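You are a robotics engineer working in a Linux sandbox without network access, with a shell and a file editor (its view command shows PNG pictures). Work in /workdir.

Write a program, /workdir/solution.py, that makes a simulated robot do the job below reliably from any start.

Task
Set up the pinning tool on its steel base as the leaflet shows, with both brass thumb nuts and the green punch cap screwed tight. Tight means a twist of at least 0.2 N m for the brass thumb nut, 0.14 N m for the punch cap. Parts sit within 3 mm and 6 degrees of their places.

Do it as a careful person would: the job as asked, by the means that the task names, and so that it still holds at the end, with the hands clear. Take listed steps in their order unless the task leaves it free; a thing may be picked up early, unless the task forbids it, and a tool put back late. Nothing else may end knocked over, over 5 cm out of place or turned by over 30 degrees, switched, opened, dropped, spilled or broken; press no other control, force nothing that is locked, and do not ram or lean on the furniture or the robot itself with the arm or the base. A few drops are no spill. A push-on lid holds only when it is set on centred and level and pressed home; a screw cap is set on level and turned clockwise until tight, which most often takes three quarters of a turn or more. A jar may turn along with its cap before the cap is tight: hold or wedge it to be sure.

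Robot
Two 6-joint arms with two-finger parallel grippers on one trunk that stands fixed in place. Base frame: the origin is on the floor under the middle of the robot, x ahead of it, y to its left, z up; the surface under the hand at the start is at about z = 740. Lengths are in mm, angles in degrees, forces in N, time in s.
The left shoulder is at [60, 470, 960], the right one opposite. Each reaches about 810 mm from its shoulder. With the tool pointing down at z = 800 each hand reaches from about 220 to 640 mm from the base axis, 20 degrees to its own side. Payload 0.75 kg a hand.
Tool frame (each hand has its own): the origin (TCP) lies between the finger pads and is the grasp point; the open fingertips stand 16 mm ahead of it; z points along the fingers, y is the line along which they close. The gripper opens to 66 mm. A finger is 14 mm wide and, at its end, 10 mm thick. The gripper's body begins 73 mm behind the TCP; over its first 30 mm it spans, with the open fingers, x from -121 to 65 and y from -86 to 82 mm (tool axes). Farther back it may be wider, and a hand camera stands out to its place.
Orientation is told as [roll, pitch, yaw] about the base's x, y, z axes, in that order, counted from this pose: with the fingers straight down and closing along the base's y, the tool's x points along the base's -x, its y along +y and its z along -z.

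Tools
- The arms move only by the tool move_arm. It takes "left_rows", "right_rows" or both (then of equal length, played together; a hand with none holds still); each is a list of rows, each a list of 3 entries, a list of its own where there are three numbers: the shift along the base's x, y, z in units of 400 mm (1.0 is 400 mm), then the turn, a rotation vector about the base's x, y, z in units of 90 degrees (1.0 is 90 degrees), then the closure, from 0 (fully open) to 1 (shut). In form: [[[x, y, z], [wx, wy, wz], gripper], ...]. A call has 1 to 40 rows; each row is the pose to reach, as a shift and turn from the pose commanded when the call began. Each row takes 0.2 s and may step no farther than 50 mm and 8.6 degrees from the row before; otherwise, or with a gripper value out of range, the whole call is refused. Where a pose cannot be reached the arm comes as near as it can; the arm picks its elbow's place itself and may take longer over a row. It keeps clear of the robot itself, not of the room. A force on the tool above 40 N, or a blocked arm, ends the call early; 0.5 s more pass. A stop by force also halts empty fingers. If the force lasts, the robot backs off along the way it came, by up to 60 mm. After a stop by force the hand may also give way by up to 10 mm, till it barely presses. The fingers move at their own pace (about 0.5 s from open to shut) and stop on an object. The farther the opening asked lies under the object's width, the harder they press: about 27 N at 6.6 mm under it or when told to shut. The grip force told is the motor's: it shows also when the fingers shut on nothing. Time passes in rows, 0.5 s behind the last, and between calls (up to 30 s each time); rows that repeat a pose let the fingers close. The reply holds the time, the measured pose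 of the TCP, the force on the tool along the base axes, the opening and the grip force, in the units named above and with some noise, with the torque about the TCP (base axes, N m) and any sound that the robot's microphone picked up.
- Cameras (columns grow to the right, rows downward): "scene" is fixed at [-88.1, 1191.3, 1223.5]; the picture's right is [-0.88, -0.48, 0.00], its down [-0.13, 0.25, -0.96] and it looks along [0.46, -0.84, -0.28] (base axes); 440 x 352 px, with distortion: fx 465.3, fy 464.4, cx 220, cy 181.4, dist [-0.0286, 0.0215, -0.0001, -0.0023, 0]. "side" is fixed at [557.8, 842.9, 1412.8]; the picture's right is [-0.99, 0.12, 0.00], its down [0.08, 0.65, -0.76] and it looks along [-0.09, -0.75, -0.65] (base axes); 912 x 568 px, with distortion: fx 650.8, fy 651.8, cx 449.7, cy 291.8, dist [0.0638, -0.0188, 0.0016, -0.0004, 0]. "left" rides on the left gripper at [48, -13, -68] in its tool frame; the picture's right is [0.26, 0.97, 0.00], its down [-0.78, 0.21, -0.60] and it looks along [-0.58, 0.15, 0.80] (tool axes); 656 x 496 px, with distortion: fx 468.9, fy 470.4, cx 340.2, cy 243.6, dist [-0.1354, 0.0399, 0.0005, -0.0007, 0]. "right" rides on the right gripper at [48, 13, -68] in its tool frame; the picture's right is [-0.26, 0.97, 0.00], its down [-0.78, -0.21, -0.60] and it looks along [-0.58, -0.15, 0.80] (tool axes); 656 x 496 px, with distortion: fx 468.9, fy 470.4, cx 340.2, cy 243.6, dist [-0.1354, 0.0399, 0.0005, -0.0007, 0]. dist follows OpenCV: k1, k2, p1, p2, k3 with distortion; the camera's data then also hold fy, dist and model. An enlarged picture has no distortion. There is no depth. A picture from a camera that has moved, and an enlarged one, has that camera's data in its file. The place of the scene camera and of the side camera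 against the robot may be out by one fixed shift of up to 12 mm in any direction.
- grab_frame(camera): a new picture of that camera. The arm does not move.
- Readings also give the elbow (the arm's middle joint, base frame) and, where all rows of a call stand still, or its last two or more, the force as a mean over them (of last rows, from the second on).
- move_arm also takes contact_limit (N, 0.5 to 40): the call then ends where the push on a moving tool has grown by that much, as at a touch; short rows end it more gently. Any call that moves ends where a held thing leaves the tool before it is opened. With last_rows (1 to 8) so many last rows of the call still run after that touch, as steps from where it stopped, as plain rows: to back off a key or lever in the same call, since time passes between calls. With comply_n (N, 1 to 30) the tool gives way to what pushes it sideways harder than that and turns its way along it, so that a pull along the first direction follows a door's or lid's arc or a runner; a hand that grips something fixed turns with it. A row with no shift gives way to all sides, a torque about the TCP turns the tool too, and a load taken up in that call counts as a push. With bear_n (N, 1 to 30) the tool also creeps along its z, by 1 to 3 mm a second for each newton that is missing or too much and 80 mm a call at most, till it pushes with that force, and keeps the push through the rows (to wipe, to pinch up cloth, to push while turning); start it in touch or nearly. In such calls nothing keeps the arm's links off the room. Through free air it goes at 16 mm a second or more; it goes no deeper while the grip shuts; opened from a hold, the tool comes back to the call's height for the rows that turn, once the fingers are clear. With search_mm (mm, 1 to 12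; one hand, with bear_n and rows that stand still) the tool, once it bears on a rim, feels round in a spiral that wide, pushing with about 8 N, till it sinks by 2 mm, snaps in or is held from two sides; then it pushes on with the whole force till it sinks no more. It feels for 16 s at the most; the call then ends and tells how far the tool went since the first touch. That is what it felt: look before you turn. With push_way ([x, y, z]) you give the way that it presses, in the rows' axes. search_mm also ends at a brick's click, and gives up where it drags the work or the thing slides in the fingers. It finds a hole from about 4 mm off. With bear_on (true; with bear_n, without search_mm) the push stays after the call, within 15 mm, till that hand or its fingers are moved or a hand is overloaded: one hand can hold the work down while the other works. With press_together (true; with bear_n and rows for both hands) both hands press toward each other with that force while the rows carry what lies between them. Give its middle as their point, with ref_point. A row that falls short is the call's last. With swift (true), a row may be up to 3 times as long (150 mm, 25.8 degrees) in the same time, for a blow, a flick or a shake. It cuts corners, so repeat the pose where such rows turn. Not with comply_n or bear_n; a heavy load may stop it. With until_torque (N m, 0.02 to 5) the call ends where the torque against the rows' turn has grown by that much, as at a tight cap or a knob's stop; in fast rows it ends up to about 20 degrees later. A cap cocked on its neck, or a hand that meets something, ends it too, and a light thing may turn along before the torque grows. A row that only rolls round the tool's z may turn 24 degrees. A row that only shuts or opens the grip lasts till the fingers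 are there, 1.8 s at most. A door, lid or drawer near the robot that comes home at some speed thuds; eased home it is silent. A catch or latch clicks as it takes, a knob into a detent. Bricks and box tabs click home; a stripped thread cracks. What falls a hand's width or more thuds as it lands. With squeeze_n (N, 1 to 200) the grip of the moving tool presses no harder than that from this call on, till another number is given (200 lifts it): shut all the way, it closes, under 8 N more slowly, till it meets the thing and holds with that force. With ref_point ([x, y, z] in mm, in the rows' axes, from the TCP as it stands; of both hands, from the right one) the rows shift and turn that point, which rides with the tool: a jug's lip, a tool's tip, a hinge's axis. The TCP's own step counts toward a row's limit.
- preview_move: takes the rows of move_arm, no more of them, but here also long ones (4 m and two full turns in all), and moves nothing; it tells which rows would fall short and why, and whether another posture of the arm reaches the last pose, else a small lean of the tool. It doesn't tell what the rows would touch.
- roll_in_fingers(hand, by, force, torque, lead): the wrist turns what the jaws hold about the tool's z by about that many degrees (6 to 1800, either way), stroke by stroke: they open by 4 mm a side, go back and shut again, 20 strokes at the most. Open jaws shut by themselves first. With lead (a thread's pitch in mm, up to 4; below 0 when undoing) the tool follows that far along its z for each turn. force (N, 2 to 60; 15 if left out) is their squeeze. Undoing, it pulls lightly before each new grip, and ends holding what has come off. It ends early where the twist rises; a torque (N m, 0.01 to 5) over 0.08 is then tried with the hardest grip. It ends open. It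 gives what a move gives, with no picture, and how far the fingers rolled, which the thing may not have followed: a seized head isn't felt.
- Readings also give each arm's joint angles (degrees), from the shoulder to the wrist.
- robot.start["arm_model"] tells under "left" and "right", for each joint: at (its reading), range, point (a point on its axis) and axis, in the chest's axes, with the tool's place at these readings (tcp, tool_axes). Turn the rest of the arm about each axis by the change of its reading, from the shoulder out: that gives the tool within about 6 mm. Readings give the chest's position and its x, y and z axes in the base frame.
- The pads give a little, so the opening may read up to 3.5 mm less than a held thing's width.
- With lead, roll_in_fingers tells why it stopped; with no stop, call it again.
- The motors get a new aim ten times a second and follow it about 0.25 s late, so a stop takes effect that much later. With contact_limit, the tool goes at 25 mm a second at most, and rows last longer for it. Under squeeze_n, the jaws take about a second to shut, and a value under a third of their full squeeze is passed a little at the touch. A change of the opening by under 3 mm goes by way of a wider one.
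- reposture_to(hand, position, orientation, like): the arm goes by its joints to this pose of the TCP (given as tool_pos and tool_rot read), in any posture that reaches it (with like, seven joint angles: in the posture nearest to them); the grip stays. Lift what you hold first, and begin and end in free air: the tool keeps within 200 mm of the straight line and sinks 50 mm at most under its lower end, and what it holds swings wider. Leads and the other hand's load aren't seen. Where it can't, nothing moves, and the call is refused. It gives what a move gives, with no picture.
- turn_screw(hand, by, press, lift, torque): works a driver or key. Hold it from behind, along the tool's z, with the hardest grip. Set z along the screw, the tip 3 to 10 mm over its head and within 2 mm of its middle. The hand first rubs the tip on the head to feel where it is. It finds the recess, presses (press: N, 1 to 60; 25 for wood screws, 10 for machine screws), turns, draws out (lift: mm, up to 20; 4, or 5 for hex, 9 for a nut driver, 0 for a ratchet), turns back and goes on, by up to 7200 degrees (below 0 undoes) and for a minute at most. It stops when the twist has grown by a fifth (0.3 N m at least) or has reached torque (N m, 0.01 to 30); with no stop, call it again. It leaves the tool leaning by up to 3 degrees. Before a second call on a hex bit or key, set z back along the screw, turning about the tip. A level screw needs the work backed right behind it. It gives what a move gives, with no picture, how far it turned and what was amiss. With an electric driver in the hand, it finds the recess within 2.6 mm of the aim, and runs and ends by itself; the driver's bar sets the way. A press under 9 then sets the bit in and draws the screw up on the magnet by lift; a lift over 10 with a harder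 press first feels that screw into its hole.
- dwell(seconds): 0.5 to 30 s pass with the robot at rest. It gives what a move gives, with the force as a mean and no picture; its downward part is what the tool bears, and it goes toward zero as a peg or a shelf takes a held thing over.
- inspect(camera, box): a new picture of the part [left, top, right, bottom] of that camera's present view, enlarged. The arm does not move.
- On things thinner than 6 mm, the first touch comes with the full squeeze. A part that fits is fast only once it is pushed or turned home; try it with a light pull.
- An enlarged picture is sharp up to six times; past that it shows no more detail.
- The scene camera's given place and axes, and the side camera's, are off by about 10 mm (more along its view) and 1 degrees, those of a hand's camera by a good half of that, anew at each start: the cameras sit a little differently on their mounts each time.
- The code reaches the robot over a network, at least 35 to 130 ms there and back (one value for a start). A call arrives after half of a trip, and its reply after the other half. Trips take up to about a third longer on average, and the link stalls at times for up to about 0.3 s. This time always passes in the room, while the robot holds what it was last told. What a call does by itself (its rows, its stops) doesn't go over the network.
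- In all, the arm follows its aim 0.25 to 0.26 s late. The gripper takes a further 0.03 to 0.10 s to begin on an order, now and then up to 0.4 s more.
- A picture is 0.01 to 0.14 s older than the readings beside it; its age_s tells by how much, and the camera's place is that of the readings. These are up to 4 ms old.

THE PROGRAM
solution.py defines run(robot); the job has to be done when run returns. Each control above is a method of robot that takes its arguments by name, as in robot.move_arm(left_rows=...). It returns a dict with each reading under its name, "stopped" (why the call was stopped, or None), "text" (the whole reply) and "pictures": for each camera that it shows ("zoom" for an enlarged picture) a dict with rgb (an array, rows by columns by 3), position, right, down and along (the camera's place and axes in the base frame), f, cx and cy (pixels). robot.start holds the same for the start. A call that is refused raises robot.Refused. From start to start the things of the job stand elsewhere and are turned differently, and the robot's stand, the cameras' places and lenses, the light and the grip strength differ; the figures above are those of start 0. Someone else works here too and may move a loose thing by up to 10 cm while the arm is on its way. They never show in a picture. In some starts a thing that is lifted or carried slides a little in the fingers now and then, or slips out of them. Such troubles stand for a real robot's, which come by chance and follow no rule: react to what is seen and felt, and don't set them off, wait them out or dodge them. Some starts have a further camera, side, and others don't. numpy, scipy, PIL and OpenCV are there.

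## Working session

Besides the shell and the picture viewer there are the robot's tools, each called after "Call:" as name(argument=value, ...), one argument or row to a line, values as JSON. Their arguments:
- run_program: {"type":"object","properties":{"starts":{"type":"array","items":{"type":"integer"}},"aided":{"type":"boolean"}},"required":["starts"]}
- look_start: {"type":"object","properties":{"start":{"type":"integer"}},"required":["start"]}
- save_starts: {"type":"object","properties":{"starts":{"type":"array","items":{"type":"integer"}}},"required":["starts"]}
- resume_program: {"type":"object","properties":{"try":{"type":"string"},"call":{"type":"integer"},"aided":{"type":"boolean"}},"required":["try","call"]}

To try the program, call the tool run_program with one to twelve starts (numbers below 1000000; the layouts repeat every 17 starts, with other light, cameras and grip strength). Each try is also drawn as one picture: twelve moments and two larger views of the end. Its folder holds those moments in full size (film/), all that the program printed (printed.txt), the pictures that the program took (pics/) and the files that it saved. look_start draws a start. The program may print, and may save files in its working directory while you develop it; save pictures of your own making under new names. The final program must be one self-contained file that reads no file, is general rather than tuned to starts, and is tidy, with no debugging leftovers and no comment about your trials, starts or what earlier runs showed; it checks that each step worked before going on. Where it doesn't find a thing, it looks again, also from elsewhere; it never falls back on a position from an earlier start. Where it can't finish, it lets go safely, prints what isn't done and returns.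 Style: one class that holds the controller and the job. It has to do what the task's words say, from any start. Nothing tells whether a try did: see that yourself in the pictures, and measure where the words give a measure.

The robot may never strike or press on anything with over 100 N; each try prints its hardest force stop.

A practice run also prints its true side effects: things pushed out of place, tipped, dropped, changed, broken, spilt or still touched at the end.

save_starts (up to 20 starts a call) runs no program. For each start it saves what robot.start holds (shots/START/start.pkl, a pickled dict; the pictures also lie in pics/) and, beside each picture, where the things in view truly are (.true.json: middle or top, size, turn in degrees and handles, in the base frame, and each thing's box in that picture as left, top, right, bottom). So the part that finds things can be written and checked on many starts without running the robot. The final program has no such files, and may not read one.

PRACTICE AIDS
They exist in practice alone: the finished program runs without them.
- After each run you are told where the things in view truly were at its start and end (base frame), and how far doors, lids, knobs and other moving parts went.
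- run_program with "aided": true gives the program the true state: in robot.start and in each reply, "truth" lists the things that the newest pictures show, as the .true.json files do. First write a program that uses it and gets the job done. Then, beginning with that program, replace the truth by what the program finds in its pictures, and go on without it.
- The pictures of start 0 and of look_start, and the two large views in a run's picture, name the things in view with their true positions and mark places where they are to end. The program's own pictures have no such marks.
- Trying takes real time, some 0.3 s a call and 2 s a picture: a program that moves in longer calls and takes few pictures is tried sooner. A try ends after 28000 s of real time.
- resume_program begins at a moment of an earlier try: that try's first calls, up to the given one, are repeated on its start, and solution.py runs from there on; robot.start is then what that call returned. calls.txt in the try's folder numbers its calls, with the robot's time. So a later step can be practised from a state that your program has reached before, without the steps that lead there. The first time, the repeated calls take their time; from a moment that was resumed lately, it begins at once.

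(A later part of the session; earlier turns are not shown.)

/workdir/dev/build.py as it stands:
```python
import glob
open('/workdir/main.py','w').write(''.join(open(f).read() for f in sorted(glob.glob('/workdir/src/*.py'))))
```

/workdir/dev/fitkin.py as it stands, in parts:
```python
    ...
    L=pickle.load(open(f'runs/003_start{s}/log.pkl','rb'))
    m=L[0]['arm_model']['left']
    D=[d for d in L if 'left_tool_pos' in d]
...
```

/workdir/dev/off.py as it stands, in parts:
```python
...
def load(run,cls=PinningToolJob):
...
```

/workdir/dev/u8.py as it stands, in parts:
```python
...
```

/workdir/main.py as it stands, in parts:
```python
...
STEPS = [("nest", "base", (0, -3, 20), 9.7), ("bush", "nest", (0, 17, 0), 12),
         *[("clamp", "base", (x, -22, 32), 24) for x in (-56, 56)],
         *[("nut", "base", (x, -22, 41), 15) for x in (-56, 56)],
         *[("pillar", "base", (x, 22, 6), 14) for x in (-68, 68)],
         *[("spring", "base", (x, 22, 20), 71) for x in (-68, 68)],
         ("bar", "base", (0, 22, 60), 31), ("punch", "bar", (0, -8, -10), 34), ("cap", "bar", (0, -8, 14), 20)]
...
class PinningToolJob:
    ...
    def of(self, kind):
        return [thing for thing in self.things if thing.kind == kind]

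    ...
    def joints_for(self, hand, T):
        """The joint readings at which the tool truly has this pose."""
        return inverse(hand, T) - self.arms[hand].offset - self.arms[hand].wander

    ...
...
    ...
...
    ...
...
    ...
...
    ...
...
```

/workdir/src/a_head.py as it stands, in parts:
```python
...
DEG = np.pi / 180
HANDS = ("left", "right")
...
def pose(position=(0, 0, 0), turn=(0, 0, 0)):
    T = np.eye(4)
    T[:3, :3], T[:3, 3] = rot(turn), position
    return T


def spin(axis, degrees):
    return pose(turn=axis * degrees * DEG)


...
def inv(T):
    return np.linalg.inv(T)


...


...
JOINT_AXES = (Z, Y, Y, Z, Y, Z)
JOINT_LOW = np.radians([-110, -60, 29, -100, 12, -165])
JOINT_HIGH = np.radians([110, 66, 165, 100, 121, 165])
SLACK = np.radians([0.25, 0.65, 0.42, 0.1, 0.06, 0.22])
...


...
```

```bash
        doubts = doubts or {}
        things = [thing for thing in self.known() if thing.kind != "leaflet" and thing.holder in (None, view.hand)]
        things.sort(key=lambda thing: (not thing.holder, -thing.form.radius))
        return {thing.name: self.track(view, thing, doubts.get(thing.name, ())) for thing in things}

    def calibrate_mount(self, views):
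        """Finds how a camera sits on its hand from the outline of the fingers."""
        arm = self.arms[views[0].hand]
        doubt = adjoint(arm.told_mount) @ spread(5.5, 5.5, 0.6, 0.6) @ adjoint(arm.told_mount).T
        best = (0, arm.told_mount)
        for first in range(len(views)):
            C, covariance, scores = inv(arm.told_mount), doubt, []
            for view in views[first:] + views[:first]:
                result = fit(view, finger_outline(view.width, view.hand), C, covariance,
                             lambda points: np.zeros(len(points), bool))
                scores.append(result.score if result else 0)
                if scores[-1] > 0.6:
                    C, covariance = result.pose, inv(inv(covariance) + 0.2 * result.information)
            best = max(best, (np.mean(scores), inv(C)), key=lambda entry: entry[0])
            if min(scores) > 0.75:
                break
        arm.mount = best[1]
        return best[0]
E
python3 - <<'E'
s=open('src/a_head.py').read()
s=s.replace('''def norm(vectors):''','''def own_axes(T):
    """Turns a twist told along the world's axes into one along the pose's own."""
    return np.kron(np.eye(2), T[:3, :3].T)


def raised(T, height):
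    return pose(height * Z) @ T


def norm(vectors):''')
s=s.replace("OPEN = 66.0\nFINGERTIP = 16.0\n","STIFFNESS = np.array([250, 250, 227, 57, 57, 57]) * 1000.0\nWANDER = 0.08 * DEG\nOPEN = 66.0\n")
s=s.replace('''def pointing_down''','''def hand_balls(opening):
    """The hand as balls (x, y, z, radius) in the tool's frame; the first eight are the fingertips."""
    finger = ((12, 2.5, 5, 5), (5, 4, 5, 5), (-3, 6, 6, 6), (-13, 8, 10, 8), (-25, 11, 13, 10), (-40, 13, 17, 14),
              (-60, 13, 17, 16))
    return np.array([(a * x, b * (opening / 2 + y), z, r) for z, x, y, r in finger for a in (-1, 1) for b in (-1, 1)]
                    + [(x, y, -89, 18) for x in (-24, 17) for y in range(-70, 71, 28)]
                    + [(50, -13, -86, 20), (50, 13, -86, 20), (-60, 0, -118, 30), (-95, 0, -118, 30)]
                    + [(0, 0, z, 40) for z in (-130, -165, -200)], float)


def pointing_down''')
open('src/a_head.py','w').write(s)

s=open('src/b_shapes.py').read()
s=s.replace('''shape([(0, 163, 420, 326, -3, 0)], step=8)''','''shape([(0, 163, 420, 326, -110, 0)], step=50)''')
s=s.replace('''def outline(form, eye):''','''def part_balls(form):
    """A part as balls (x, y, z, radius): its edges, thinned out."""
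    points = np.vstack([form.edges[:, :3], form.flanks[:, [0, 1, 3]]])
    points = points[np.unique(np.round(points / 12), axis=0, return_index=True)[1]]
    return np.c_[points, np.full(len(points), 3.0)]


def outline(form, eye):''')
open('src/b_shapes.py','w').write(s)

s=open('src/c_pictures.py').read()
s=s.replace('''def camera_pose(picture):''','''GOOD_FIT = 0.5


def camera_pose(picture):''').replace("pictures\n\n\nGOOD_FIT","pictures\n\nGOOD_FIT")
open('src/c_pictures.py','w').write(s)

s=open('src/e_find.py').read()
a=s.index('    def of(self'); b=s.index('    def find_landmark')
s=s[:a]+s[b:]
s=s.replace("own = adjoint(pose(turn=-unrot(T[:3, :3])))\n        extent = 25 if thing.kind == \"leaflet\" else 3\n","own = own_axes(T)\n").replace("spread(extent,","spread(3,")
s=s.replace('''self.put(self.of("leaflet")[0], best[1] @ spin(X, 54), spread(4, 1, 0.7, 1))
        return best[0]''','''self.set_down(self.of("leaflet")[0], best[1] @ spin(X, 54), spread(1, 1, 0.1, 0.1))''')
s=s.replace("self.settle_in(best, spread","self.set_down(best.thing, best.pose, spread")
s=s.replace('''                found.thing = missing[0]
                self.settle_in(found, spread(2, 0.1, 0.1, min(3, 100 / found.thing.form.radius)))''','''                self.set_down(missing[0], found.pose, spread(2, 0.1, 0.1, min(3, 100 / found.thing.form.radius)))''')
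s=s.replace("            self.debug(found, missing, free)\n","            if found.score > 0.42 and free:\n                self.log('find', found.thing.kind, found.pose[:2, 3], found.score, found.colour, found.views)\n")
s=s.replace('''    def find_things(self, views, kinds):
        """Looks for the missing things of these kinds; the best supported find claims its place first."""
        edges, finds = self.loose_edges(views), []
        for kind in kinds:
            missing = [thing for thing in self.of(kind) if thing.pose is None]
            if missing:
                finds += self.candidates(missing[0], views, edges, 3 if kind in LANDMARKS else 8)
''','''    def missing(self, kinds):
        return [thing for thing in self.things if thing.pose is None and thing.kind in kinds]

    def find_things(self, views, voters, kinds):
        """Looks for the missing things of these kinds; the best supported find claims its place first."""
        wanted = {thing.kind: thing for thing in self.missing(kinds)}
        if not wanted:
            return
        edges = self.loose_edges(voters)
        finds = [found for kind, thing in wanted.items()
                 for found in self.candidates(thing, views, edges, 3 if kind in LANDMARKS else 6)]
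''')
s=s.replace("missing = [thing for thing in self.of(found.thing.kind) if thing.pose is None]","missing = self.missing([found.thing.kind])")
s+='''
    def interpret(self, views):
        """Finds what is still missing in a set of views, refining the calibration as things turn up."""
        by_hand = [[view for view in views if view.hand == hand] for hand in HANDS]
        for voters in (views, *by_hand, views):
            for kinds in (LANDMARKS, SMALL_PARTS):
                before = len(self.known())
                if voters:
                    self.find_things(views, voters, kinds)
                if len(self.known()) > before:
                    for view in views:
                        self.absorb(view)

    def survey(self):
        """Looks over the table with both hands till every thing is found and both arms are calibrated."""
        views, started = [], set()
        for number, poses in enumerate(SURVEYS):
            for hand in HANDS:
                own = []
                for entry in poses:
                    self.travel(hand, self.mirrored(hand, entry), OPEN)
                    own.append(self.take_view(hand))
                if number == 0:
                    self.set_fingers(hand, 26)
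                    self.log("mount", self.calibrate_mount([own[0], self.take_view(hand), own[3], own[4]]))
                if hand in started or self.find_landmark(own[::-1]):
                    started.add(hand)
                views += own
            usable = [view for view in views if view.hand in started]
            if usable:
                self.find_leaflet(usable)
                self.interpret(usable)
                self.reset_covariance()
                for view in sorted(usable, key=lambda view: abs(self.camera(view)[0][1, 3])):
                    self.absorb(view)
                self.find_leaflet(usable)
            if len(started) == 2 and not self.missing(KINDS):
                break
        self.views = views
        self.log("survey", [thing.name for thing in self.missing(KINDS)], [np.degrees(arm.offset) for arm in self.arms.values()])
        if len(started) < 2 or self.missing(["base", "leaflet"]):
            raise Trouble("the base or the leaflet is not found")
'''
open('src/e_find.py','w').write(s)
E
cat > src/f_move.py <<'E'

    # ------------------------------------------------------------ moving

    @staticmethod
    def tool_reading(reply, hand):
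        roll, pitch, yaw = reply[hand + "_tool_rot"]
        return pose(reply[hand + "_tool_pos"]) @ spin(Z, yaw) @ spin(Y, pitch) @ spin(X, roll) @ DOWN

    @staticmethod
    def mirrored(hand, entry):
        x, y, z, yaw, lean = entry
        side = 1 if hand == "left" else -1
        return pointing_down([x, side * y, z], side * yaw, lean)

    def note(self, reply):
        for hand, arm in self.arms.items():
            arm.q, arm.width = inverse(hand, self.tool_reading(reply, hand)), reply[hand + "_width"]
        return reply

    def play(self, hand, commands, **options):
        """Sends joint commands as rows, in as many calls as they need; ends at a stop."""
        arm, tools = self.arms[hand], [forward(hand, q) for q in commands]
        done = 0
        while done < len(commands):
            origin, rows = forward(hand, arm.command), []
            for T in tools[done:done + 40]:
                turn = unrot(T[:3, :3] @ origin[:3, :3].T) / (90 * DEG)
                if norm(turn) > 1.7:
                    break
                rows.append([((T[:3, 3] - origin[:3, 3]) / 400).tolist(), turn.tolist(), float(arm.closure)])
            done += len(rows)
            reply = self.note(self.robot.move_arm(**{hand + "_rows": rows}, **options))
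            arm.command = commands[done - 1]
            if reply["stopped"]:
                self.log("stopped", reply["stopped"])
                arm.command, arm.aim, arm.side = arm.q, arm.q, np.zeros(6)
                break
        return reply

    def glide(self, hand, a, b, pace):
        """Joint commands from a to b, easing in and out, with rows of at most pace mm."""
        tools = [forward(hand, q) for q in np.linspace(a, b, 7)]
        steps = np.array([untwist(inv(T) @ U) for T, U in zip(tools, tools[1:])])
        rows = 6 * max(norm(steps[:, :3]).max() / pace, norm(steps[:, 3:]).max() / (7.5 * DEG))
        count = int(rows) + (3 if rows > 1.5 else 1)
        shares = np.minimum(np.minimum(np.arange(count) + 1, count - np.arange(count)), 2)
        return list(a + np.outer(np.cumsum(shares) / shares.sum(), b - a))

    def drive(self, hand, aims, pace=35, load=0, **options):
        """Moves through joint readings, leading each joint by its sag and by the dead band of its friction."""
        arm = self.arms[hand]
        commands, here = [arm.command], arm.q
        for aim in aims:
            moving = np.abs(aim - here) > 0.01 * DEG
            arm.side = np.where(moving, np.sign(aim - here), arm.side)
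            command = np.where(moving, aim + arm.bias + arm.side * SLACK + load, commands[-1])
            commands += self.glide(hand, commands[-1], command, pace)
            here = aim
        arm.aim, arm.parked = here, False
        reply = self.play(hand, commands[1:], **options)
        if reply["stopped"] and not options:
            raise Trouble(f"the {hand} arm was stopped: {reply['stopped']}")
        return reply

    def learn(self, hand, gain=0.8):
        """In free air, takes what the joints fell short of their aim into the next commands."""
        arm = self.arms[hand]
        arm.bias = np.clip(arm.bias + gain * (arm.aim - arm.q), -3 * DEG, 3 * DEG)

    def set_fingers(self, hand, opening, rows=3, **options):
        arm = self.arms[hand]
        arm.closure = np.clip(1 - opening / OPEN, 0, 1)
        return self.play(hand, [arm.command] * rows, **options)

    def slide(self, hand, T, pace=15):
        """Moves the tool on a straight line to a pose nearby."""
        start = self.tool(hand)
        shift, turn = T[:3, 3] - start[:3, 3], unrot(start[:3, :3].T @ T[:3, :3])
        count = int(norm(shift) / 25) + 1
        self.drive(hand, [self.joints_for(hand, pose(shift * k / count) @ start @ pose(turn=turn * k / count))
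                          for k in range(1, count + 1)], pace)

    def steer(self, hand, T, tolerance, point=(0, 0, 0), tries=4):
        """Brings a point of the tool to where it is at the pose T; wrist joints that are nearly right stay still."""
        arm, point = self.arms[hand], np.array([point], float)
        for attempt in range(tries + 1):
            aim = self.joints_for(hand, T)
            still = np.abs(aim - arm.q) < 0.6 * DEG
            error = norm(apply(T, point) - apply(self.tool(hand), point))[0]
            if attempt == tries or (error < tolerance and still[3:].all()):
                break
            aim[3:] = np.where(still[3:], arm.q[3:], aim[3:])
            for _ in range(2):
                rates, now = self.point_rates(hand, aim, point)
                aim[:3] += np.linalg.solve(rates[:, :3], apply(T, point)[0] - now)
            self.drive(hand, [aim], 12)
            self.learn(hand)
        self.log("steer", attempt, error)
        return error

    def point_rates(self, hand, q, point):
        """How a point of the tool moves with each joint, and where it is."""
        arm = self.arms[hand]
        tool, points, axes = chain(hand, q + arm.offset + arm.wander)
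        place = apply(tool, np.reshape(point, (1, 3)))[0]
        return np.cross(axes, place - points).T, place

    def align(self, hand, T, point, tolerance=0.5, tries=6):
        """Trims the sideways place of a point of the tool with the waist and the wrist's pitch alone."""
        arm, goal = self.arms[hand], apply(T, np.array([point], float))[0]
        for attempt in range(tries + 1):
            rates, now = self.point_rates(hand, arm.q, point)
            error = (goal - now)[:2]
            self.log("  align", attempt, error, now[2] - goal[2])
            if attempt == tries or norm(error) < tolerance + 0.06 * attempt:
                break
            rates = rates[:2, [0, 4]]
            change = np.linalg.lstsq(rates, error, rcond=None)[0]
            aim = arm.q.copy()
            aim[[0, 4]] += np.clip(change, -2 * DEG, 2 * DEG) * (np.abs(change) * norm(rates.T) > 0.6 * tolerance)
            self.drive(hand, [aim], 12)
            self.learn(hand, 0.6)
        return norm(error)

    # ------------------------------------------------------------ keeping clear

    def clearance(self, tools, balls, apart=(), on_table=0):
        """For a stack of tool poses, the least gap to the table and to the things; some balls may go near the table."""
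        points = apply(tools, balls[:, :3])
        gaps = (points[..., 2] - self.table - balls[:, 3])[:, on_table:].min(1)
        low, high = points.min(1) - 70, points.max(1) + 70
        for thing in self.known():
            middle = apply(thing.pose, thing.form.middle[None])
            near = norm(middle - np.clip(middle, low, high)) < thing.form.radius
            if near.any() and not thing.holder and thing not in apart:
                local = apply(inv(thing.pose), points[near])
                gaps[near] = np.minimum(gaps[near], (distance(thing.form.solids, local) - balls[:, 3]).min(1))
        return gaps

    def route_margin(self, hand, corners, balls):
        """How much more room than needed a path through these joint readings has; less is needed near its ends."""
        path = np.vstack([np.linspace(a, b, int(np.abs(b - a).max() / (2.5 * DEG)) + 3)
                          for a, b in zip(corners, corners[1:])])
        tools = np.array([self.tool(hand, q) for q in path])
        gaps = self.clearance(tools, balls)
        needed = np.full(len(path), 20.0)
        for end in (0, -1):
            needed = np.minimum(needed, gaps[end] - 2 + 0.25 * norm(tools[:, :3, 3] - tools[end, :3, 3]))
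        return (gaps - needed).min()

    def travel(self, hand, T, opening=None):
        """Takes the tool to a pose by the lowest of a few routes that is clear."""
        arm = self.arms[hand]
        for other in HANDS:
            if other != hand:
                self.park(other)
        if opening is not None:
            arm.closure = 1 - opening / OPEN
        balls = hand_balls(max(arm.width, opening or 0))
        if arm.held:
            part = part_balls(arm.held.form)
            balls = np.vstack([balls, np.c_[apply(arm.held.pose, part[:, :3]), part[:, 3]]])
        ends, best = (self.tool(hand), T), (-np.inf, None)
        for lift, tuck in [(lift, tuck) for lift in (0, 25, 50, 80, 120, 170) for tuck in (0, 40, 100)]:
            height = max(end[2, 3] for end in ends) + lift
            corners = [arm.q]
            for end in ends if lift + tuck else ():
                inward = (SHOULDER[hand] - end[:3, 3]) * [1, 1, 0]
                corners.append(self.joints_for(hand, pose(inward / norm(inward) * tuck) @ raised(end, height - end[2, 3])))
            corners.append(self.joints_for(hand, T))
            if within_limits(np.reshape(corners[1:-1], (-1, 6)), 4 * DEG).all():
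                best = max(best, (self.route_margin(hand, corners, balls), corners), key=lambda entry: entry[0])
            if best[0] >= 0:
                break
        self.log("travel", hand, T[:3, 3], lift, tuck, best[0])
        if best[0] < -8:
            raise Trouble(f"no clear way for the {hand} hand")
        self.drive(hand, best[1][1:], 28 if arm.held else 40)
        self.learn(hand)

    def park(self, hand):
        arm = self.arms[hand]
        if not arm.parked:
            others = [other for other in self.arms.values() if other is not arm]
            was, others[0].parked = others[0].parked, True
            self.travel(hand, self.mirrored(hand, PARK))
            arm.parked, others[0].parked = True, was

    def start_arms(self):
        """Parks both arms by their joints, which also tells where they are commanded to be."""
        for hand, arm in self.arms.items():
            T = self.mirrored(hand, PARK)
            self.note(self.robot.reposture_to(hand=hand, position=T[:3, 3].tolist(), orientation=[0, 0, 0]))
            arm.command = arm.aim = inverse(hand, T)
            arm.parked = True
E
python3 - <<'E'
s=open('/workdir/src/a_head.py').read()
s=s.replace('''def within_limits(q):
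    return ((q > JOINT_LOW) & (q < JOINT_HIGH)).all(-1)''','''def within_limits(q, beyond=0):
    return ((q > JOINT_LOW - beyond) & (q < JOINT_HIGH + beyond)).all(-1)''')
open('/workdir/src/a_head.py','w').write(s)
E
cat > src/g_plan.py <<'E'

    # ------------------------------------------------------------ choosing grips

    def pose_costs(self, hand, tools, opening, apart):
        """How ill each of a stack of working poses suits an arm; infinite where it cannot be taken."""
        q = self.joints_for(hand, tools)
        costs = np.full(len(tools), np.inf)
        fits = within_limits(q) & within_limits(self.joints_for(hand, raised(tools, 30)), 3 * DEG)
        if fits.any():
            degrees = np.degrees(q[fits])
            gaps = self.clearance(tools[fits], hand_balls(opening), apart, on_table=12)
            costs[fits] = ((np.maximum(58 - degrees[:, 2], 0) / 11) ** 2 + (degrees[:, 3] / 30) ** 2
                           + (degrees[:, 5] / 120) ** 4 + np.where(gaps > 1.0, 12 * np.exp(-gaps / 4), np.inf))
        return costs

    def grip_families(self, kind, T):
        """The tool poses that can hold a part lying at T, grouped where they differ only by its symmetry."""
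        families = []
        for point, axis, width, dip, penalty in GRIPS[kind]:
            place = apply(T, np.array([point], float))[0]
            standing = abs(T[2, 2]) > 0.7
            if axis is None and standing:
                across = [[rot(yaw * DEG * Z)[:, 1] for yaw in range(0, 360, 15)]]
                across = across if SHAPES[kind].round else [[way] for way in across[0][::2]]
            else:
                way = np.cross(Z, T[:3, 2]) if axis is None else T[:3, :3] @ axis
                across = [[way], [-way]] if abs(way[2]) < 0.4 else []
            dip = min(dip, place[2] - self.table - 1.5)
            for lean in LEANS:
                pads = apply(pointing_down(0 * Z, 0, lean), PAD)
                low = pads[:, 2].min()
                contact = np.average(pads, 0, np.exp(-((pads[:, 2] - low - dip) / 2.5) ** 2))
                start = pointing_down([-contact[0], 0, -low - dip], 0, lean)
                for ways in across:
                    tools = np.array([pose(place, np.arctan2(-way[0], way[1]) * Z) @ start for way in ways])
                    families.append(Record(tools=tools, width=width, opening=min(width + 14, OPEN), lean=lean,
                                           penalty=penalty + (lean / 18) ** 2))
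        return families

    def picks(self, thing, T, hands=HANDS):
        """For each hand and family of grips, the best way to take a part lying at T."""
        families, options = self.grip_families(thing.kind, T), []
        for hand in hands:
            for opening in {family.opening for family in families}:
                alike = [family for family in families if family.opening == opening]
                tools = np.concatenate([family.tools for family in alike])
                costs = self.pose_costs(hand, tools, opening, [thing])
                usable = np.isfinite(costs)
                if usable.any():
                    back = self.clearance(tools[usable] @ pose(-STANDOFF * Z), hand_balls(opening), [thing])
                    costs[usable] += np.where(back > 3, 6 * np.exp(-back / 6), np.inf)
                for family, own in zip(alike, np.split(costs, np.cumsum([len(f.tools) for f in alike]))):
                    if np.isfinite(own.min()):
                        options.append(Record(hand=hand, grip=inv(T) @ family.tools[own.argmin()], width=family.width,
                                              opening=opening, cost=own.min() + family.penalty))
        return sorted(options, key=lambda option: option.cost)

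    def best_goal(self, thing, option, goals):
        """The cost and index of the best of the goal poses for a part held in this way."""
        tools = goals @ option.grip
        costs = self.pose_costs(option.hand, tools, option.width + RELEASE, [thing])
        if thing.kind in TIGHT and goals[0, 2, 3] > self.table + 10:
            costs += 0.5 * np.minimum(self.pose_costs(option.hand, goals @ spin(Z, -60) @ option.grip,
                                                      option.width + RELEASE, [thing]), 20)
        return costs.min(), costs.argmin()

    def plan_carry(self, thing, T, goals):
        """The cheapest way to take a part from T to one of the goal poses with a single grip."""
        best = Record(total=np.inf)
        for option in self.picks(thing, T):
            if option.cost < best.total:
                cost, option.goal = self.best_goal(thing, option, goals)
                option.total = option.cost + cost
                best = min(best, option, key=lambda entry: entry.total)
        return best

    def free_spots(self, thing):
        """Places on the bare mat where a part can be set down, those nearest to both arms first."""
        grid = np.mgrid[260:640:25, -300:420:25].reshape(2, -1).T
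        reach = max(thing.form.size[:2].max() / 2, 20) + 10
        ring = np.array([reach * share * rot(angle * DEG * Z)[:2, 0] for share in (0.5, 1) for angle in range(0, 360, 30)])
        bare = self.mat_seen(self.views, (grid[:, None] + ring).reshape(-1, 2))[0].reshape(len(grid), -1)
        spots = np.array([pose([*place, self.table]) for place in grid[bare.mean(1) > 0.8]]).reshape(-1, 4, 4)
        balls = np.array([[0, 0, 10, reach], [0, 0, 100, 0]], float)
        spots = spots[self.clearance(spots, balls, [thing], on_table=1) > 8] if len(spots) else spots
        return sorted(spots, key=lambda T: max(norm(T[:3, 3] - shoulder) for shoulder in SHOULDER.values()))

    def plan_relay(self, thing, goals):
        """The cheapest first carry to a spot on the mat from which the goal is reached with a second grip."""
        options, best, tried = self.picks(thing, thing.pose)[:12], Record(total=np.inf), []
        rest = RESTS.get(thing.kind, [UPRIGHT])[0]
        for spot in self.free_spots(thing):
            if len(tried) == 12 or any(norm(spot[:3, 3] - other) < 70 for other in tried):
                continue
            tried.append(spot[:3, 3])
            for yaw in (0,) if thing.form.round and rest is UPRIGHT else range(0, 360, 30):
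                T = spot @ spin(Z, yaw) @ rest
                second, stages = None, T @ SYMMETRIES[thing.kind]
                for option in (option for option in options if option.cost < best.total):
                    cost, index = self.best_goal(thing, option, stages)
                    if option.cost + cost < best.total:
                        second = second or self.plan_carry(thing, T, goals)
                        if option.cost + cost + second.total < best.total:
                            best = Record(**vars(option), stage=stages[index])
                            best.total = option.cost + cost + second.total
        return best
E
python3 - <<'E'
s=open('/workdir/src/d_job.py').read()
s=s.replace('''
# The leaflet's steps''','''LEANS = (0, 8, -8, 16, -16, 24, -24, 32, -32, 40, -40, 45)
PAD = np.array([(x, 0, z) for x in np.linspace(-5, 9, 8) for z in np.linspace(-10, 16, 27)])
STANDOFF, RELEASE = 50, 9
SYMMETRIES = {kind: np.array([spin(Z, yaw) for yaw in range(0, 360, 15 if form.round else 180 if kind == "clamp" else 360)])
              for kind, form in SHAPES.items()}

# The leaflet's steps''')
open('/workdir/src/d_job.py','w').write(s)
E
python3 dev/build.py
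cat > dev/u8.py <<'E'
from off import *
import json
def layout(s):
    T={}
    for f in glob.glob(f'shots/{s}/pics/*.true.json'):
        for t in json.load(open(f))['things']:
            if t['name'] in NAME: T[(NAME[t['name']],tuple(t['centre']))]=t
    return [(k[0],t) for k,t in T.items()]
def mkjob(s):
    job=PinningToolJob(Record(start=pickle.load(open(f'shots/{s}/start.pkl','rb')))); L=layout(s)
    c=np.mean([t['centre'] for k,t in L if k=='pillar'],0); job.set_down(job.of('rack')[0],pose([c[0],c[1],740])@spin(Z,-90),spread(1,1,1,1))
    lf=[t for k,t in L if k=='leaflet']; lc,ly=(lf[0]['centre'],lf[0]['yaw']) if lf else (c+[165,-205,0],-90)
    job.of('leaflet')[0].pose=pose([lc[0],lc[1],740])@spin(Z,ly)@pose([0,-96,0])@spin(X,54)
    for k,t in L:
        if k not in('pillar','leaflet'): job.missing([k])[0].pose=true_pose(k,t)
    job.mat_seen=lambda v,p:((p[:,0]>c[0]-245)&(p[:,1]>c[1]-570),None)
    return job
if __name__=='__main__':
  for s in map(int,sys.argv[1:]):
    job=mkjob(s); t0=time.time(); print(s,end=': ')
    for kind,sup,pl,entry in STEPS:
        goal=job.of(sup)[0].pose@pose(pl); goals=raised(goal,8 if kind=='punch' else 0)@SYMMETRIES[kind]
        th=[t for t in job.of(kind) if not t.placed]; P=[job.plan_carry(t,t.pose,goals) for t in th]; i=np.argmin([p.total for p in P]); t,p=th[i],P[i]
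        d=lambda p:f"{p.hand[0]}{np.degrees(np.arccos(-(t.pose@p.grip)[2,2])):.0f}:{p.total:.0f}" if p.total<1e9 else 'X'
        print(kind,d(p),end='')
        if p.total>10: r=job.plan_relay(t,goals); print(f' [{d(r)}]',end='')
        print(end='; '); t.pose=goal; t.placed=True
    print(round(time.time()-t0))
E
(python3 dev/u8.py 0 1 2 3 4 5 6 7 8 > /tmp/a.txt 2>&1 & python3 dev/u8.py 9 10 11 12 13 14 15 16 > /tmp/b.txt 2>&1; wait; cat /tmp/a.txt /tmp/b.txt)
```

```text
0: nest X [r0:10]; bush l16:8; clamp l16:3; clamp r32:14 [r16:5]; nut l8:4; nut X [X]; pillar l8:0; pillar l16:1; spring l0:1; spring l32:5; bar r40:21 [r32:22]; punch X [X]; cap l16:5; 16
1: nest l24:14 [r0:8]; bush l8:12 [l0:11]; clamp l8:3; clamp X [r0:2]; nut l8:4; nut l24:5; pillar l0:0; pillar l8:0; spring l8:2; spring l8:1; bar X [r16:6]; punch l8:15 [l16:9]; cap l8:6; 30
2: nest r16:9; bush l16:7; clamp r16:5; clamp r0:3; nut l8:4; nut l40:13 [l40:15]; pillar l0:0; pillar l32:3; spring l0:1; spring l24:6; bar r16:3; punch l16:9; cap r16:20 [r16:17]; 5
3: nest l40:16 [r0:8]; bush l16:7; clamp l8:2; clamp r24:11 [r0:3]; nut l8:4; nut l8:4; pillar l8:0; pillar l0:0; spring l8:1; spring l0:1; bar r24:16 [r0:0]; punch l16:7; cap l16:6; 27
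4: nest r8:8; bush l8:8; clamp r16:6; clamp r24:9; nut l8:4; nut l8:5; pillar l16:1; pillar l0:0; spring l16:2; spring l8:2; bar l8:8; punch l24:8; cap l40:14 [l32:12]; 5
5: nest r32:16 [r45:20]; bush l16:7; clamp l8:3; clamp r8:3; nut l8:4; nut l8:5; pillar l0:0; pillar l24:2; spring l0:1; spring l16:3; bar r24:2; punch l16:9; cap l8:6; 5
6: nest l16:10; bush l8:8; clamp l8:3; clamp r32:8; nut l8:4; nut l8:4; pillar l0:0; pillar l0:0; spring l0:1; spring l0:1; bar l32:6; punch l8:6; cap l16:6; 3
7: nest X [X]; bush l16:7; clamp l24:5; clamp r32:8; nut l16:4; nut X [X]; pillar l8:0; pillar l24:3; spring l8:2; spring l24:4; bar r45:25 [r8:6]; punch l45:13 [l45:15]; cap X [X]; 14
8: nest l24:15 [r0:8]; bush l16:7; clamp l16:5; clamp r24:11 [r0:2]; nut l8:4; nut l16:4; pillar l0:0; pillar l0:0; spring l0:1; spring l0:1; bar r24:16 [r0:1]; punch l8:7; cap l16:5; 25
9: nest l16:11 [r0:9]; bush l16:7; clamp l8:3; clamp r32:7; nut l16:4; nut l8:4; pillar l0:0; pillar l8:0; spring l0:1; spring l8:1; bar X [r24:8]; punch l16:7; cap l16:5; 17
10: nest r24:9; bush l16:7; clamp r32:10; clamp r8:3; nut l8:4; nut l16:4; pillar l0:0; pillar l8:0; spring l0:1; spring l0:1; bar X [r24:9]; punch l24:7; cap l8:6; 10
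11: nest X [r0:8]; bush l16:7; clamp l8:3; clamp r24:5; nut l8:4; nut r32:11 [r32:11]; pillar l0:0; pillar l0:0; spring l0:1; spring l0:1; bar X [r0:1]; punch l16:6; cap l16:5; 19
12: nest l8:8; bush l16:7; clamp X [r0:2]; clamp X [r8:4]; nut l8:4; nut l32:9; pillar l0:0; pillar l0:0; spring l0:1; spring l0:1; bar l24:16 [r24:4]; punch l8:5; cap l8:6; 17
13: nest r16:9; bush r32:8; clamp r24:5; clamp r24:11 [r24:7]; nut l8:4; nut r16:4; pillar l0:0; pillar l16:2; spring l0:1; spring l24:4; bar r16:3; punch l8:9; cap l16:5; 12
14: nest X [X]; bush l24:7; clamp r16:3; clamp r8:3; nut l24:5; nut r24:6; pillar l16:1; pillar l32:7; spring l16:3; spring l40:11 [l0:3]; bar r8:1; punch l24:8; cap l24:7; 4
15: nest r16:11 [r0:8]; bush l16:7; clamp r8:2; clamp l24:6; nut l16:4; nut l8:4; pillar l0:0; pillar l8:0; spring l0:1; spring l8:1; bar r8:0; punch X [l32:14]; cap l16:5; 17
16: nest r16:10 [r0:9]; bush l16:7; clamp l0:3; clamp r8:2; nut l16:4; nut l16:4; pillar l0:0; pillar l16:1; spring l0:1; spring l16:2; bar l8:4; punch l0:11 [l8:10]; cap l8:6; 21
```

```bash
cd /workdir && cat > dev/u9.py <<'E'
from u8 import *
for s,kind,i in((0,'nut',0),(0,'nut',1),(0,'punch',0),(7,'nest',0),(7,'nut',0),(7,'nut',1),(7,'cap',0),(14,'nest',0),(15,'punch',0)):
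    job=mkjob(s); t=job.of(kind)[i]; P=job.picks(t,t.pose)
    print(s,kind,t.pose[:2,3],len(job.free_spots(t)),[f"{p.hand[0]}{np.degrees(np.arccos(-(t.pose@p.grip)[2,2])):.0f}:{p.cost:.0f}" for p in P[:6]])
    if not P:
        for f in job.grip_families(kind,t.pose):
            for h in HANDS:
                q=job.joints_for(h,f.tools); ok=np.degrees(q[:,2])>12
                if ok.any():
                    g=job.clearance(f.tools,hand_balls(f.opening),[t],12); k=np.argmax(np.where(ok,np.minimum(g,5)+q[:,2],-99)); print('   ',h,f.lean,np.degrees(q[k]).round(),g[k].round(1))
E
python3 dev/u9.py
```

```text
0 nut [718. 356.] 70 []
    left 24 [ -5.  73.  25. -17.  64.  45.] 0.5
    left -24 [-13.  67.  38.  14.  54. 146.] -1.6
    left 32 [ -6.  61.  52. -20.  38.  37.] -2.6
    left -32 [  -2.   76.   23.  -30.   66. -113.] -5.4
    left 40 [  0.  72.  34. -41.  59.  77.] -5.5
    left -40 [  -2.   63.   54.  -43.   40. -109.] -7.6
    left 45 [  1.  71.  39. -48.  56.  84.] -8.1
0 nut [398. 235.] 71 ['l0:0', 'l8:0', 'l8:0', 'l16:1', 'l16:1', 'l24:2']
0 punch [592.17  82.28] 78 ['l40:6', 'l45:8']
7 nest [ 518. -252.] 40 ['r0:0', 'r8:0', 'r8:1', 'r0:1', 'r8:1', 'r16:1']
7 nut [635. -37.] 75 []
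    right 40 [ 39.  70.  37. -10.  33.  15.] 17.9
    right -40 [  42.   74.   30.  -26.   42. -139.] 15.3
    right 45 [ 39.  67.  46. -16.  23.  21.] 16.2
7 nut [493. 218.] 74 ['l0:1', 'l8:1', 'l8:1', 'l16:1', 'l16:2', 'l24:2']
7 cap [610.  27.] 74 ['l40:7', 'l45:9']
14 nest [584.  -3.] 41 []
    left 40 [-49.  77.  23.  32.  52. -55.] 13.8
    left -40 [-49.  76.  26.  33.  51. 123.] -25.2
    left 45 [-50.  73.  34.  42.  45. -66.] 5.1
    left 32 [-49.  74.  26.  25.  57. -51.] 10.3
    left -32 [-49.  73.  29.  25.  56. 128.] -16.4
    left 40 [-51.  68.  42.  38.  45. -64.] 8.4
    left -40 [-51.  68.  43.  39.  45. 115.] -18.5
    left 45 [-52.  67.  47.  48.  41. -74.] 5.1
15 punch [533.12  65.7 ] 116 ['l32:10']
```

```bash
cd /workdir && python3 - <<'E'
import pickle
s=pickle.load(open('shots/0/start.pkl','rb'))
m=s['arm_model']['left']
print({k:(v if k!='joints' else [j['range'] for j in v]) for k,v in m.items()} if isinstance(m,dict) else m)
s=open('src/a_head.py').read()
s=s.replace("np.radians([110, 66, 165, 100, 121, 165])","np.radians([110, 70, 165, 100, 121, 170])").replace("np.radians([-110, -60, 29, -100, 12, -165])","np.radians([-110, -60, 29, -100, 12, -170])")
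s=s.replace("def hand_balls(opening):","def hand_balls(hand, opening):").replace("[(50, -13, -86, 20), (50, 13, -86, 20), (-60","[(51, -13 if hand == \"left\" else 13, -85, 19), (-60")
open('src/a_head.py','w').write(s)
import re
for f in('src/f_move.py','src/g_plan.py'):
    s=open(f).read(); s=s.replace("hand_balls(","hand_balls(hand, "); 
    s=s.replace("for yaw in range(0, 360, 15)]]","for yaw in range(0, 360, 6)]]").replace("across[0][::2]","across[0][::3]")
    open(f,'w').write(s)
s=open('src/d_job.py').read()
s=s.replace("LEANS = (0, 8, -8, 16, -16, 24, -24, 32, -32, 40, -40, 45)","LEANS = (*range(-44, 53, 4),)")
open('src/d_job.py','w').write(s)
E
sed -i 's/hand_balls(f.opening)/hand_balls(h,f.opening)/' dev/u9.py; python3 dev/build.py; python3 dev/u9.py; (python3 dev/u8.py 0 14 > /tmp/a.txt 2>&1 & python3 dev/u8.py 7 15 > /tmp/b.txt 2>&1; wait; cat /tmp/a.txt /tmp/b.txt)
```

```text
{'at': [43.11, 17.57, 0.0, 80.52, 0.03, 83.14, 42.86], 'range': [[-175.0, 175.0], [-104.0, 70.0], [0.0, 0.0], [2.0, 178.0], [-175.0, 175.0], [-105.0, 126.0], [-175.0, 175.0]], 'point': [[60.0, 470.0, -48.0], [60.0, 470.0, 0.0], [60.0, 470.0, 0.0], [167.6, 369.3, 268.0], [312.1, 234.0, 239.8], [384.4, 166.3, 225.8], [382.7, 167.9, 121.0]], 'axis': [[0.0, 0.0, -1.0], [0.6833, 0.7301, 0.0], [0.0, 0.0, 0.0], [0.6833, 0.7301, 0.0], [-0.7228, 0.6765, 0.1409], [0.6833, 0.7301, -0.0005], [0.0161, -0.0144, 0.9998]], 'slides': [False, False, False, False, False, False, False], 'tcp': [381.3, 169.2, 26.1], 'tool_axes': [[-0.9999, 0.0034, 0.0154], [0.0036, 0.9999, 0.0143], [-0.0153, 0.0144, -0.9998]]}
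0 nut [718. 356.] 70 ['l28:11', 'l24:12', 'l32:12', 'l20:19']
0 nut [398. 235.] 71 ['l0:0', 'l4:0', 'l4:0', 'l8:0', 'l8:0', 'l12:0']
0 punch [592.17  82.28] 78 ['l36:6', 'l40:6', 'l32:7', 'l44:7', 'l32:10', 'l36:10']
7 nest [ 518. -252.] 40 ['r0:0', 'r4:0', 'r4:0', 'r8:0', 'r8:1', 'r4:1']
7 nut [635. -37.] 75 ['r44:8', 'r48:8', 'r40:8', 'r52:12', 'r40:16']
7 nut [493. 218.] 74 ['l8:1', 'l4:1', 'l4:1', 'l0:1', 'l12:1', 'l8:1']
7 cap [610.  27.] 74 ['l40:7', 'l36:7', 'l44:9', 'l36:11', 'l48:14']
14 nest [584.  -3.] 41 ['l40:17', 'l44:19']
15 punch [533.12  65.7 ] 116 ['l32:10', 'l28:10', 'l24:12', 'l36:15', 'l52:18', 'l48:20']
0: nest X [r0:10]; bush l16:7; clamp l12:3; clamp r28:11 [r16:5]; nut l8:4; nut l28:13 [l28:15]; pillar l8:0; pillar l16:1; spring l0:1; spring l28:4; bar r44:20 [r32:23]; punch X [X]; cap l12:5; 51
14: nest l40:24 [l40:30]; bush l24:7; clamp r12:3; clamp r4:3; nut l20:5; nut r24:6; pillar l12:1; pillar l36:5; spring l12:3; spring r20:4; bar r8:1; punch l24:8; cap l24:7; 15
7: nest r40:29 [r0:25]; bush l20:7; clamp l20:4; clamp r32:8; nut l12:4; nut r40:13 [r44:14]; pillar l8:0; pillar l28:3; spring l8:2; spring l24:4; bar r44:24 [r8:6]; punch l40:11 [l40:14]; cap X [X]; 56
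15: nest r12:11 [r0:8]; bush l16:7; clamp r8:2; clamp l24:6; nut l12:4; nut l12:4; pillar l0:0; pillar l4:0; spring l0:1; spring l4:1; bar r8:0; punch X [l28:13]; cap l12:5; 42
```

```bash
cd /workdir && sed -i 's/\[110, 70, 165/[110, 68.5, 165/' src/a_head.py && python3 dev/build.py && cat > dev/u10.py <<'E'
from u8 import *
for s,want in((7,'nest'),(7,'cap'),(0,'punch'),(14,'nest')):
    job=mkjob(s)
    for kind,sup,pl,entry in STEPS:
        goal=job.of(sup)[0].pose@pose(pl); goals=raised(goal,8 if kind=='punch' else 0)@SYMMETRIES[kind]
        t=[t for t in job.of(kind) if not t.placed][0]
        if kind==want: break
        t.pose=goal; t.placed=True
    print(s,want,goal[:3,3],t.pose[:3,3])
    for p in job.picks(t,t.pose)[:4]:
      print(' pick',p.hand,p.cost,np.degrees(job.joints_for(p.hand,t.pose@p.grip)).round(),p.grip[:3,3])
    T=t.pose.copy(); T[:2,3]=(400,-100)
    if want=='nest': T=pose([400,0,740])@spin(Z,-90)
    for f in job.grip_families(want,T):
        if f.lean%8 or f.penalty>(f.lean/18)**2+.1: continue
        for h in HANDS:
            tools=goals@inv(T)@f.tools[0]; q=job.joints_for(h,tools); ok=within_limits(q,2*DEG)
            if ok.any():
                g=job.clearance(tools,hand_balls(h,f.width+9),[t],12); k=np.argmax(np.where(ok,np.minimum(g,5)+q[:,2],-99)); print('   ',h,f.lean,np.degrees(q[k]).round(),g[k].round(1),job.pose_costs(h,tools,f.width+9,[t]).min().round(1))
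E
python3 dev/u10.py
```

```text
7 nest [508.   83.1 760. ] [ 518. -252.  740.]
 pick right 0.15680610641222623 [25. 46. 77.  0. 56. 70.] [ 2.  0. 18.]
 pick right 0.20631677020887867 [24. 47. 75.  4. 59. 66.] [ 2.79  0.   18.31]
 pick right 0.26167010358525494 [27. 46. 79. -5. 54. 75.] [ 1.2   0.   18.59]
 pick right 0.39830296701941004 [22. 48. 73.  8. 62. 63.] [ 3.61  0.   18.54]
    left -40 [-29.  51.  73. -51.  47. -84.] 1.7 11.0
    left -32 [-31.  51.  70. -38.  49. -96.] 1.7 9.8
    left -24 [ -34.   52.   65.  -26.   53. -108.] 1.7 9.3
    left -16 [ -36.   55.   58.  -15.   59. -117.] 1.5 9.3
    left -8 [ -38.   58.   49.   -7.   68. -124.] 1.3 10.5
    left 0 [-41.  66.  34.   0.  80.  51.] 1.0 inf
    left 0 [ -41.   64.   37.    0.   79. -129.] 1.0 inf
    left 8 [-39.  59.  48.  -7.  69.  56.] 1.9 8.5
    left 16 [-36.  55.  57. -15.  60.  62.] 2.6 6.6
    left 24 [-34.  53.  64. -25.  53.  72.] 3.3 6.1
    left 32 [-32.  51.  69. -38.  49.  83.] 3.8 6.4
    left 40 [-29.  51.  73. -51.  48.  95.] 4.2 7.4
    left 48 [-27.  52.  76. -64.  49. 108.] 4.5 9.0
7 cap [524.99  82.51 814.  ] [610.  27. 740.]
    left -40 [ -39.   37.   89.  -11.   14. -166.] 4.7 6.1
    right -40 [ 47.  63.  37.  14.  42. 158.] 4.7 10.7
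    left -32 [-42.  39.  81.  15.  30. 154.] 4.7 5.4
    left -24 [-42.  43.  72.   8.  43. 161.] 4.7 5.2
    left -16 [-41.  48.  60.   4.  57. 165.] 4.5 5.6
    left -8 [-40.  55.  45.   2.  72. 167.] 4.3 8.3
    left 8 [-40.  56.  43.  -0.  73.   3.] 4.9 5.5
    left 16 [-39.  48.  59.  -1.  57.   4.] 5.6 2.9
    left 24 [-39.  43.  71.  -2.  42.   5.] 6.3 2.5
    left 32 [-39.  39.  80.  -4.  29.   7.] 6.8 2.2
    left 40 [-39.  37.  88. -10.  15.  13.] 7.2 2.1
    right 40 [51. 63. 37. -4. 40.  5.] 7.2 5.6
    left 48 [-44.  37.  93.  77.  12. -87.] 7.5 5.4
    right 48 [51. 58. 51. -7. 23.  9.] 7.5 2.3
0 punch [490. 100. 790.] [592.17  82.28 742.  ]
    left -40 [-44.  30. 100.  46.  13. -56.] 8.9 3.7
    right -40 [ 51.  57.  47.  10.  35. -15.] 8.9 2.3
    left -32 [-33.  31. 104. -93.  20. 111.] 9.5 4.6
    right -32 [ 51.  54.  59.  21.  20. -26.] 9.5 1.6
    left -24 [-27.  36. 100. -93.  39. 125.] 10.0 5.5
    right -24 [ 56.  52.  66. -63.  10.  68.] 10.0 6.1
    left -16 [ -57.   40.   98.   97.   50. -133.] 10.0 7.2
    right -16 [  45.   56.   64.   95.   27. -109.] 6.0 8.7
    left -16 [-19.  67.  67. -98.  92. -45.] -45.0 inf
    left -8 [-21.  47.  91. -94.  64. 136.] 5.3 8.4
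    right -8 [  41.   65.   51.   92.   47. -111.] 5.3 11.4
    left -8 [-62.  58.  81. 100.  81.  40.] -27.9 inf
    left 0 [ -62.   54.   83.   94.   75. -136.] 9.9 9.7
    left 0 [ -21.   51.   90. -101.   70.  -38.] -9.0 inf
    left 8 [ -62.   58.   81.  100.   81. -140.] 9.4 12.6
    left 8 [-21.  47.  91. -94.  64. -44.] 4.9 8.6
    right 8 [ 66.  66.  50. -91.  48. -70.] 6.6 12.1
    left 16 [-19.  67.  68. -98.  92. 135.] -12.2 inf
    left 16 [-57.  41.  98.  97.  51.  46.] 7.0 7.4
    right 16 [ 61.  56.  64. -95.  28. -71.] 7.0 9.7
    left 24 [-27.  36. 101. -94.  39. -54.] 7.2 5.8
    right 24 [46. 56. 60. 68. 26. 97.] 7.2 7.6
    left 32 [-33.  31. 104. -94.  20. -67.] 7.2 4.9
    right 32 [ 51.  53.  60.  22.  19. 153.] 7.2 5.1
    left 40 [-44.  30. 101.  49.  13. 121.] 7.1 4.2
    right 40 [ 51.  57.  49.  11.  33. 165.] 7.1 6.2
    left 48 [ -40.   31.   95.   -8.   21. -168.] 7.0 3.6
    right 48 [ 52.  64.  31.   6.  52. 169.] 7.0 11.9
14 nest [430.05 -39.48 760.  ] [584.  -3. 740.]
 pick left 16.614167747076106 [-51.  68.  42.  38.  45. -64.] [-28.11   0.    20.04]
 pick left 19.44116728250637 [-51.  67.  46.  46.  42. -72.] [-28.52   0.    19.76]
    right -40 [41. 42. 93. 65. 27. 85.] 1.7 12.9
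    left -40 [-44.  56.  63. -47.  47. -94.] 1.7 10.8
    right -32 [ 42.  42.  88.  41.  30. 110.] 1.7 10.4
    left -32 [ -46.   57.   57.  -34.   51. -107.] 1.7 9.7
    right -24 [ 44.  44.  82.  23.  37. 128.] 1.7 9.8
    left -24 [ -48.   60.   49.  -22.   58. -118.] 1.7 10.0
    right -16 [ 46.  46.  74.  12.  47. 138.] 1.5 10.1
    left -16 [ -50.   65.   38.  -13.   68. -126.] 1.5 12.9
    right -8 [ 48.  51.  65.   5.  58. 145.] 1.3 10.8
    right -8 [ 51.  67.  33.  -4.  88. -29.] 1.3 13.9
    right 0 [ 49.  56.  53.   0.  71. 149.] 1.0 inf
    right 0 [ 49.  57.  51.   0.  72. -31.] 1.0 inf
    right 8 [ 51.  65.  36.  -4.  86. 151.] 1.9 14.0
    right 8 [ 48.  51.  63.   5.  59. -34.] 1.9 7.6
    left 16 [-50.  65.  36. -13.  69.  54.] 2.6 10.5
    right 16 [ 46.  47.  73.  12.  47. -41.] 2.6 6.4
    left 24 [-48.  60.  48. -22.  58.  62.] 3.3 6.7
    right 24 [ 44.  44.  81.  23.  37. -52.] 3.3 5.9
    left 32 [-46.  57.  56. -33.  51.  72.] 3.8 6.0
    right 32 [ 43.  42.  87.  40.  30. -69.] 3.8 6.5
    left 40 [-44.  56.  62. -47.  47.  85.] 4.2 6.8
    right 40 [ 41.  42.  93.  64.  27. -93.] 4.2 9.1
    left 48 [-42.  56.  67. -61.  46.  98.] 4.5 8.5
    right 48 [  39.   43.   97.   89.   29. -119.] 4.5 13.6
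```

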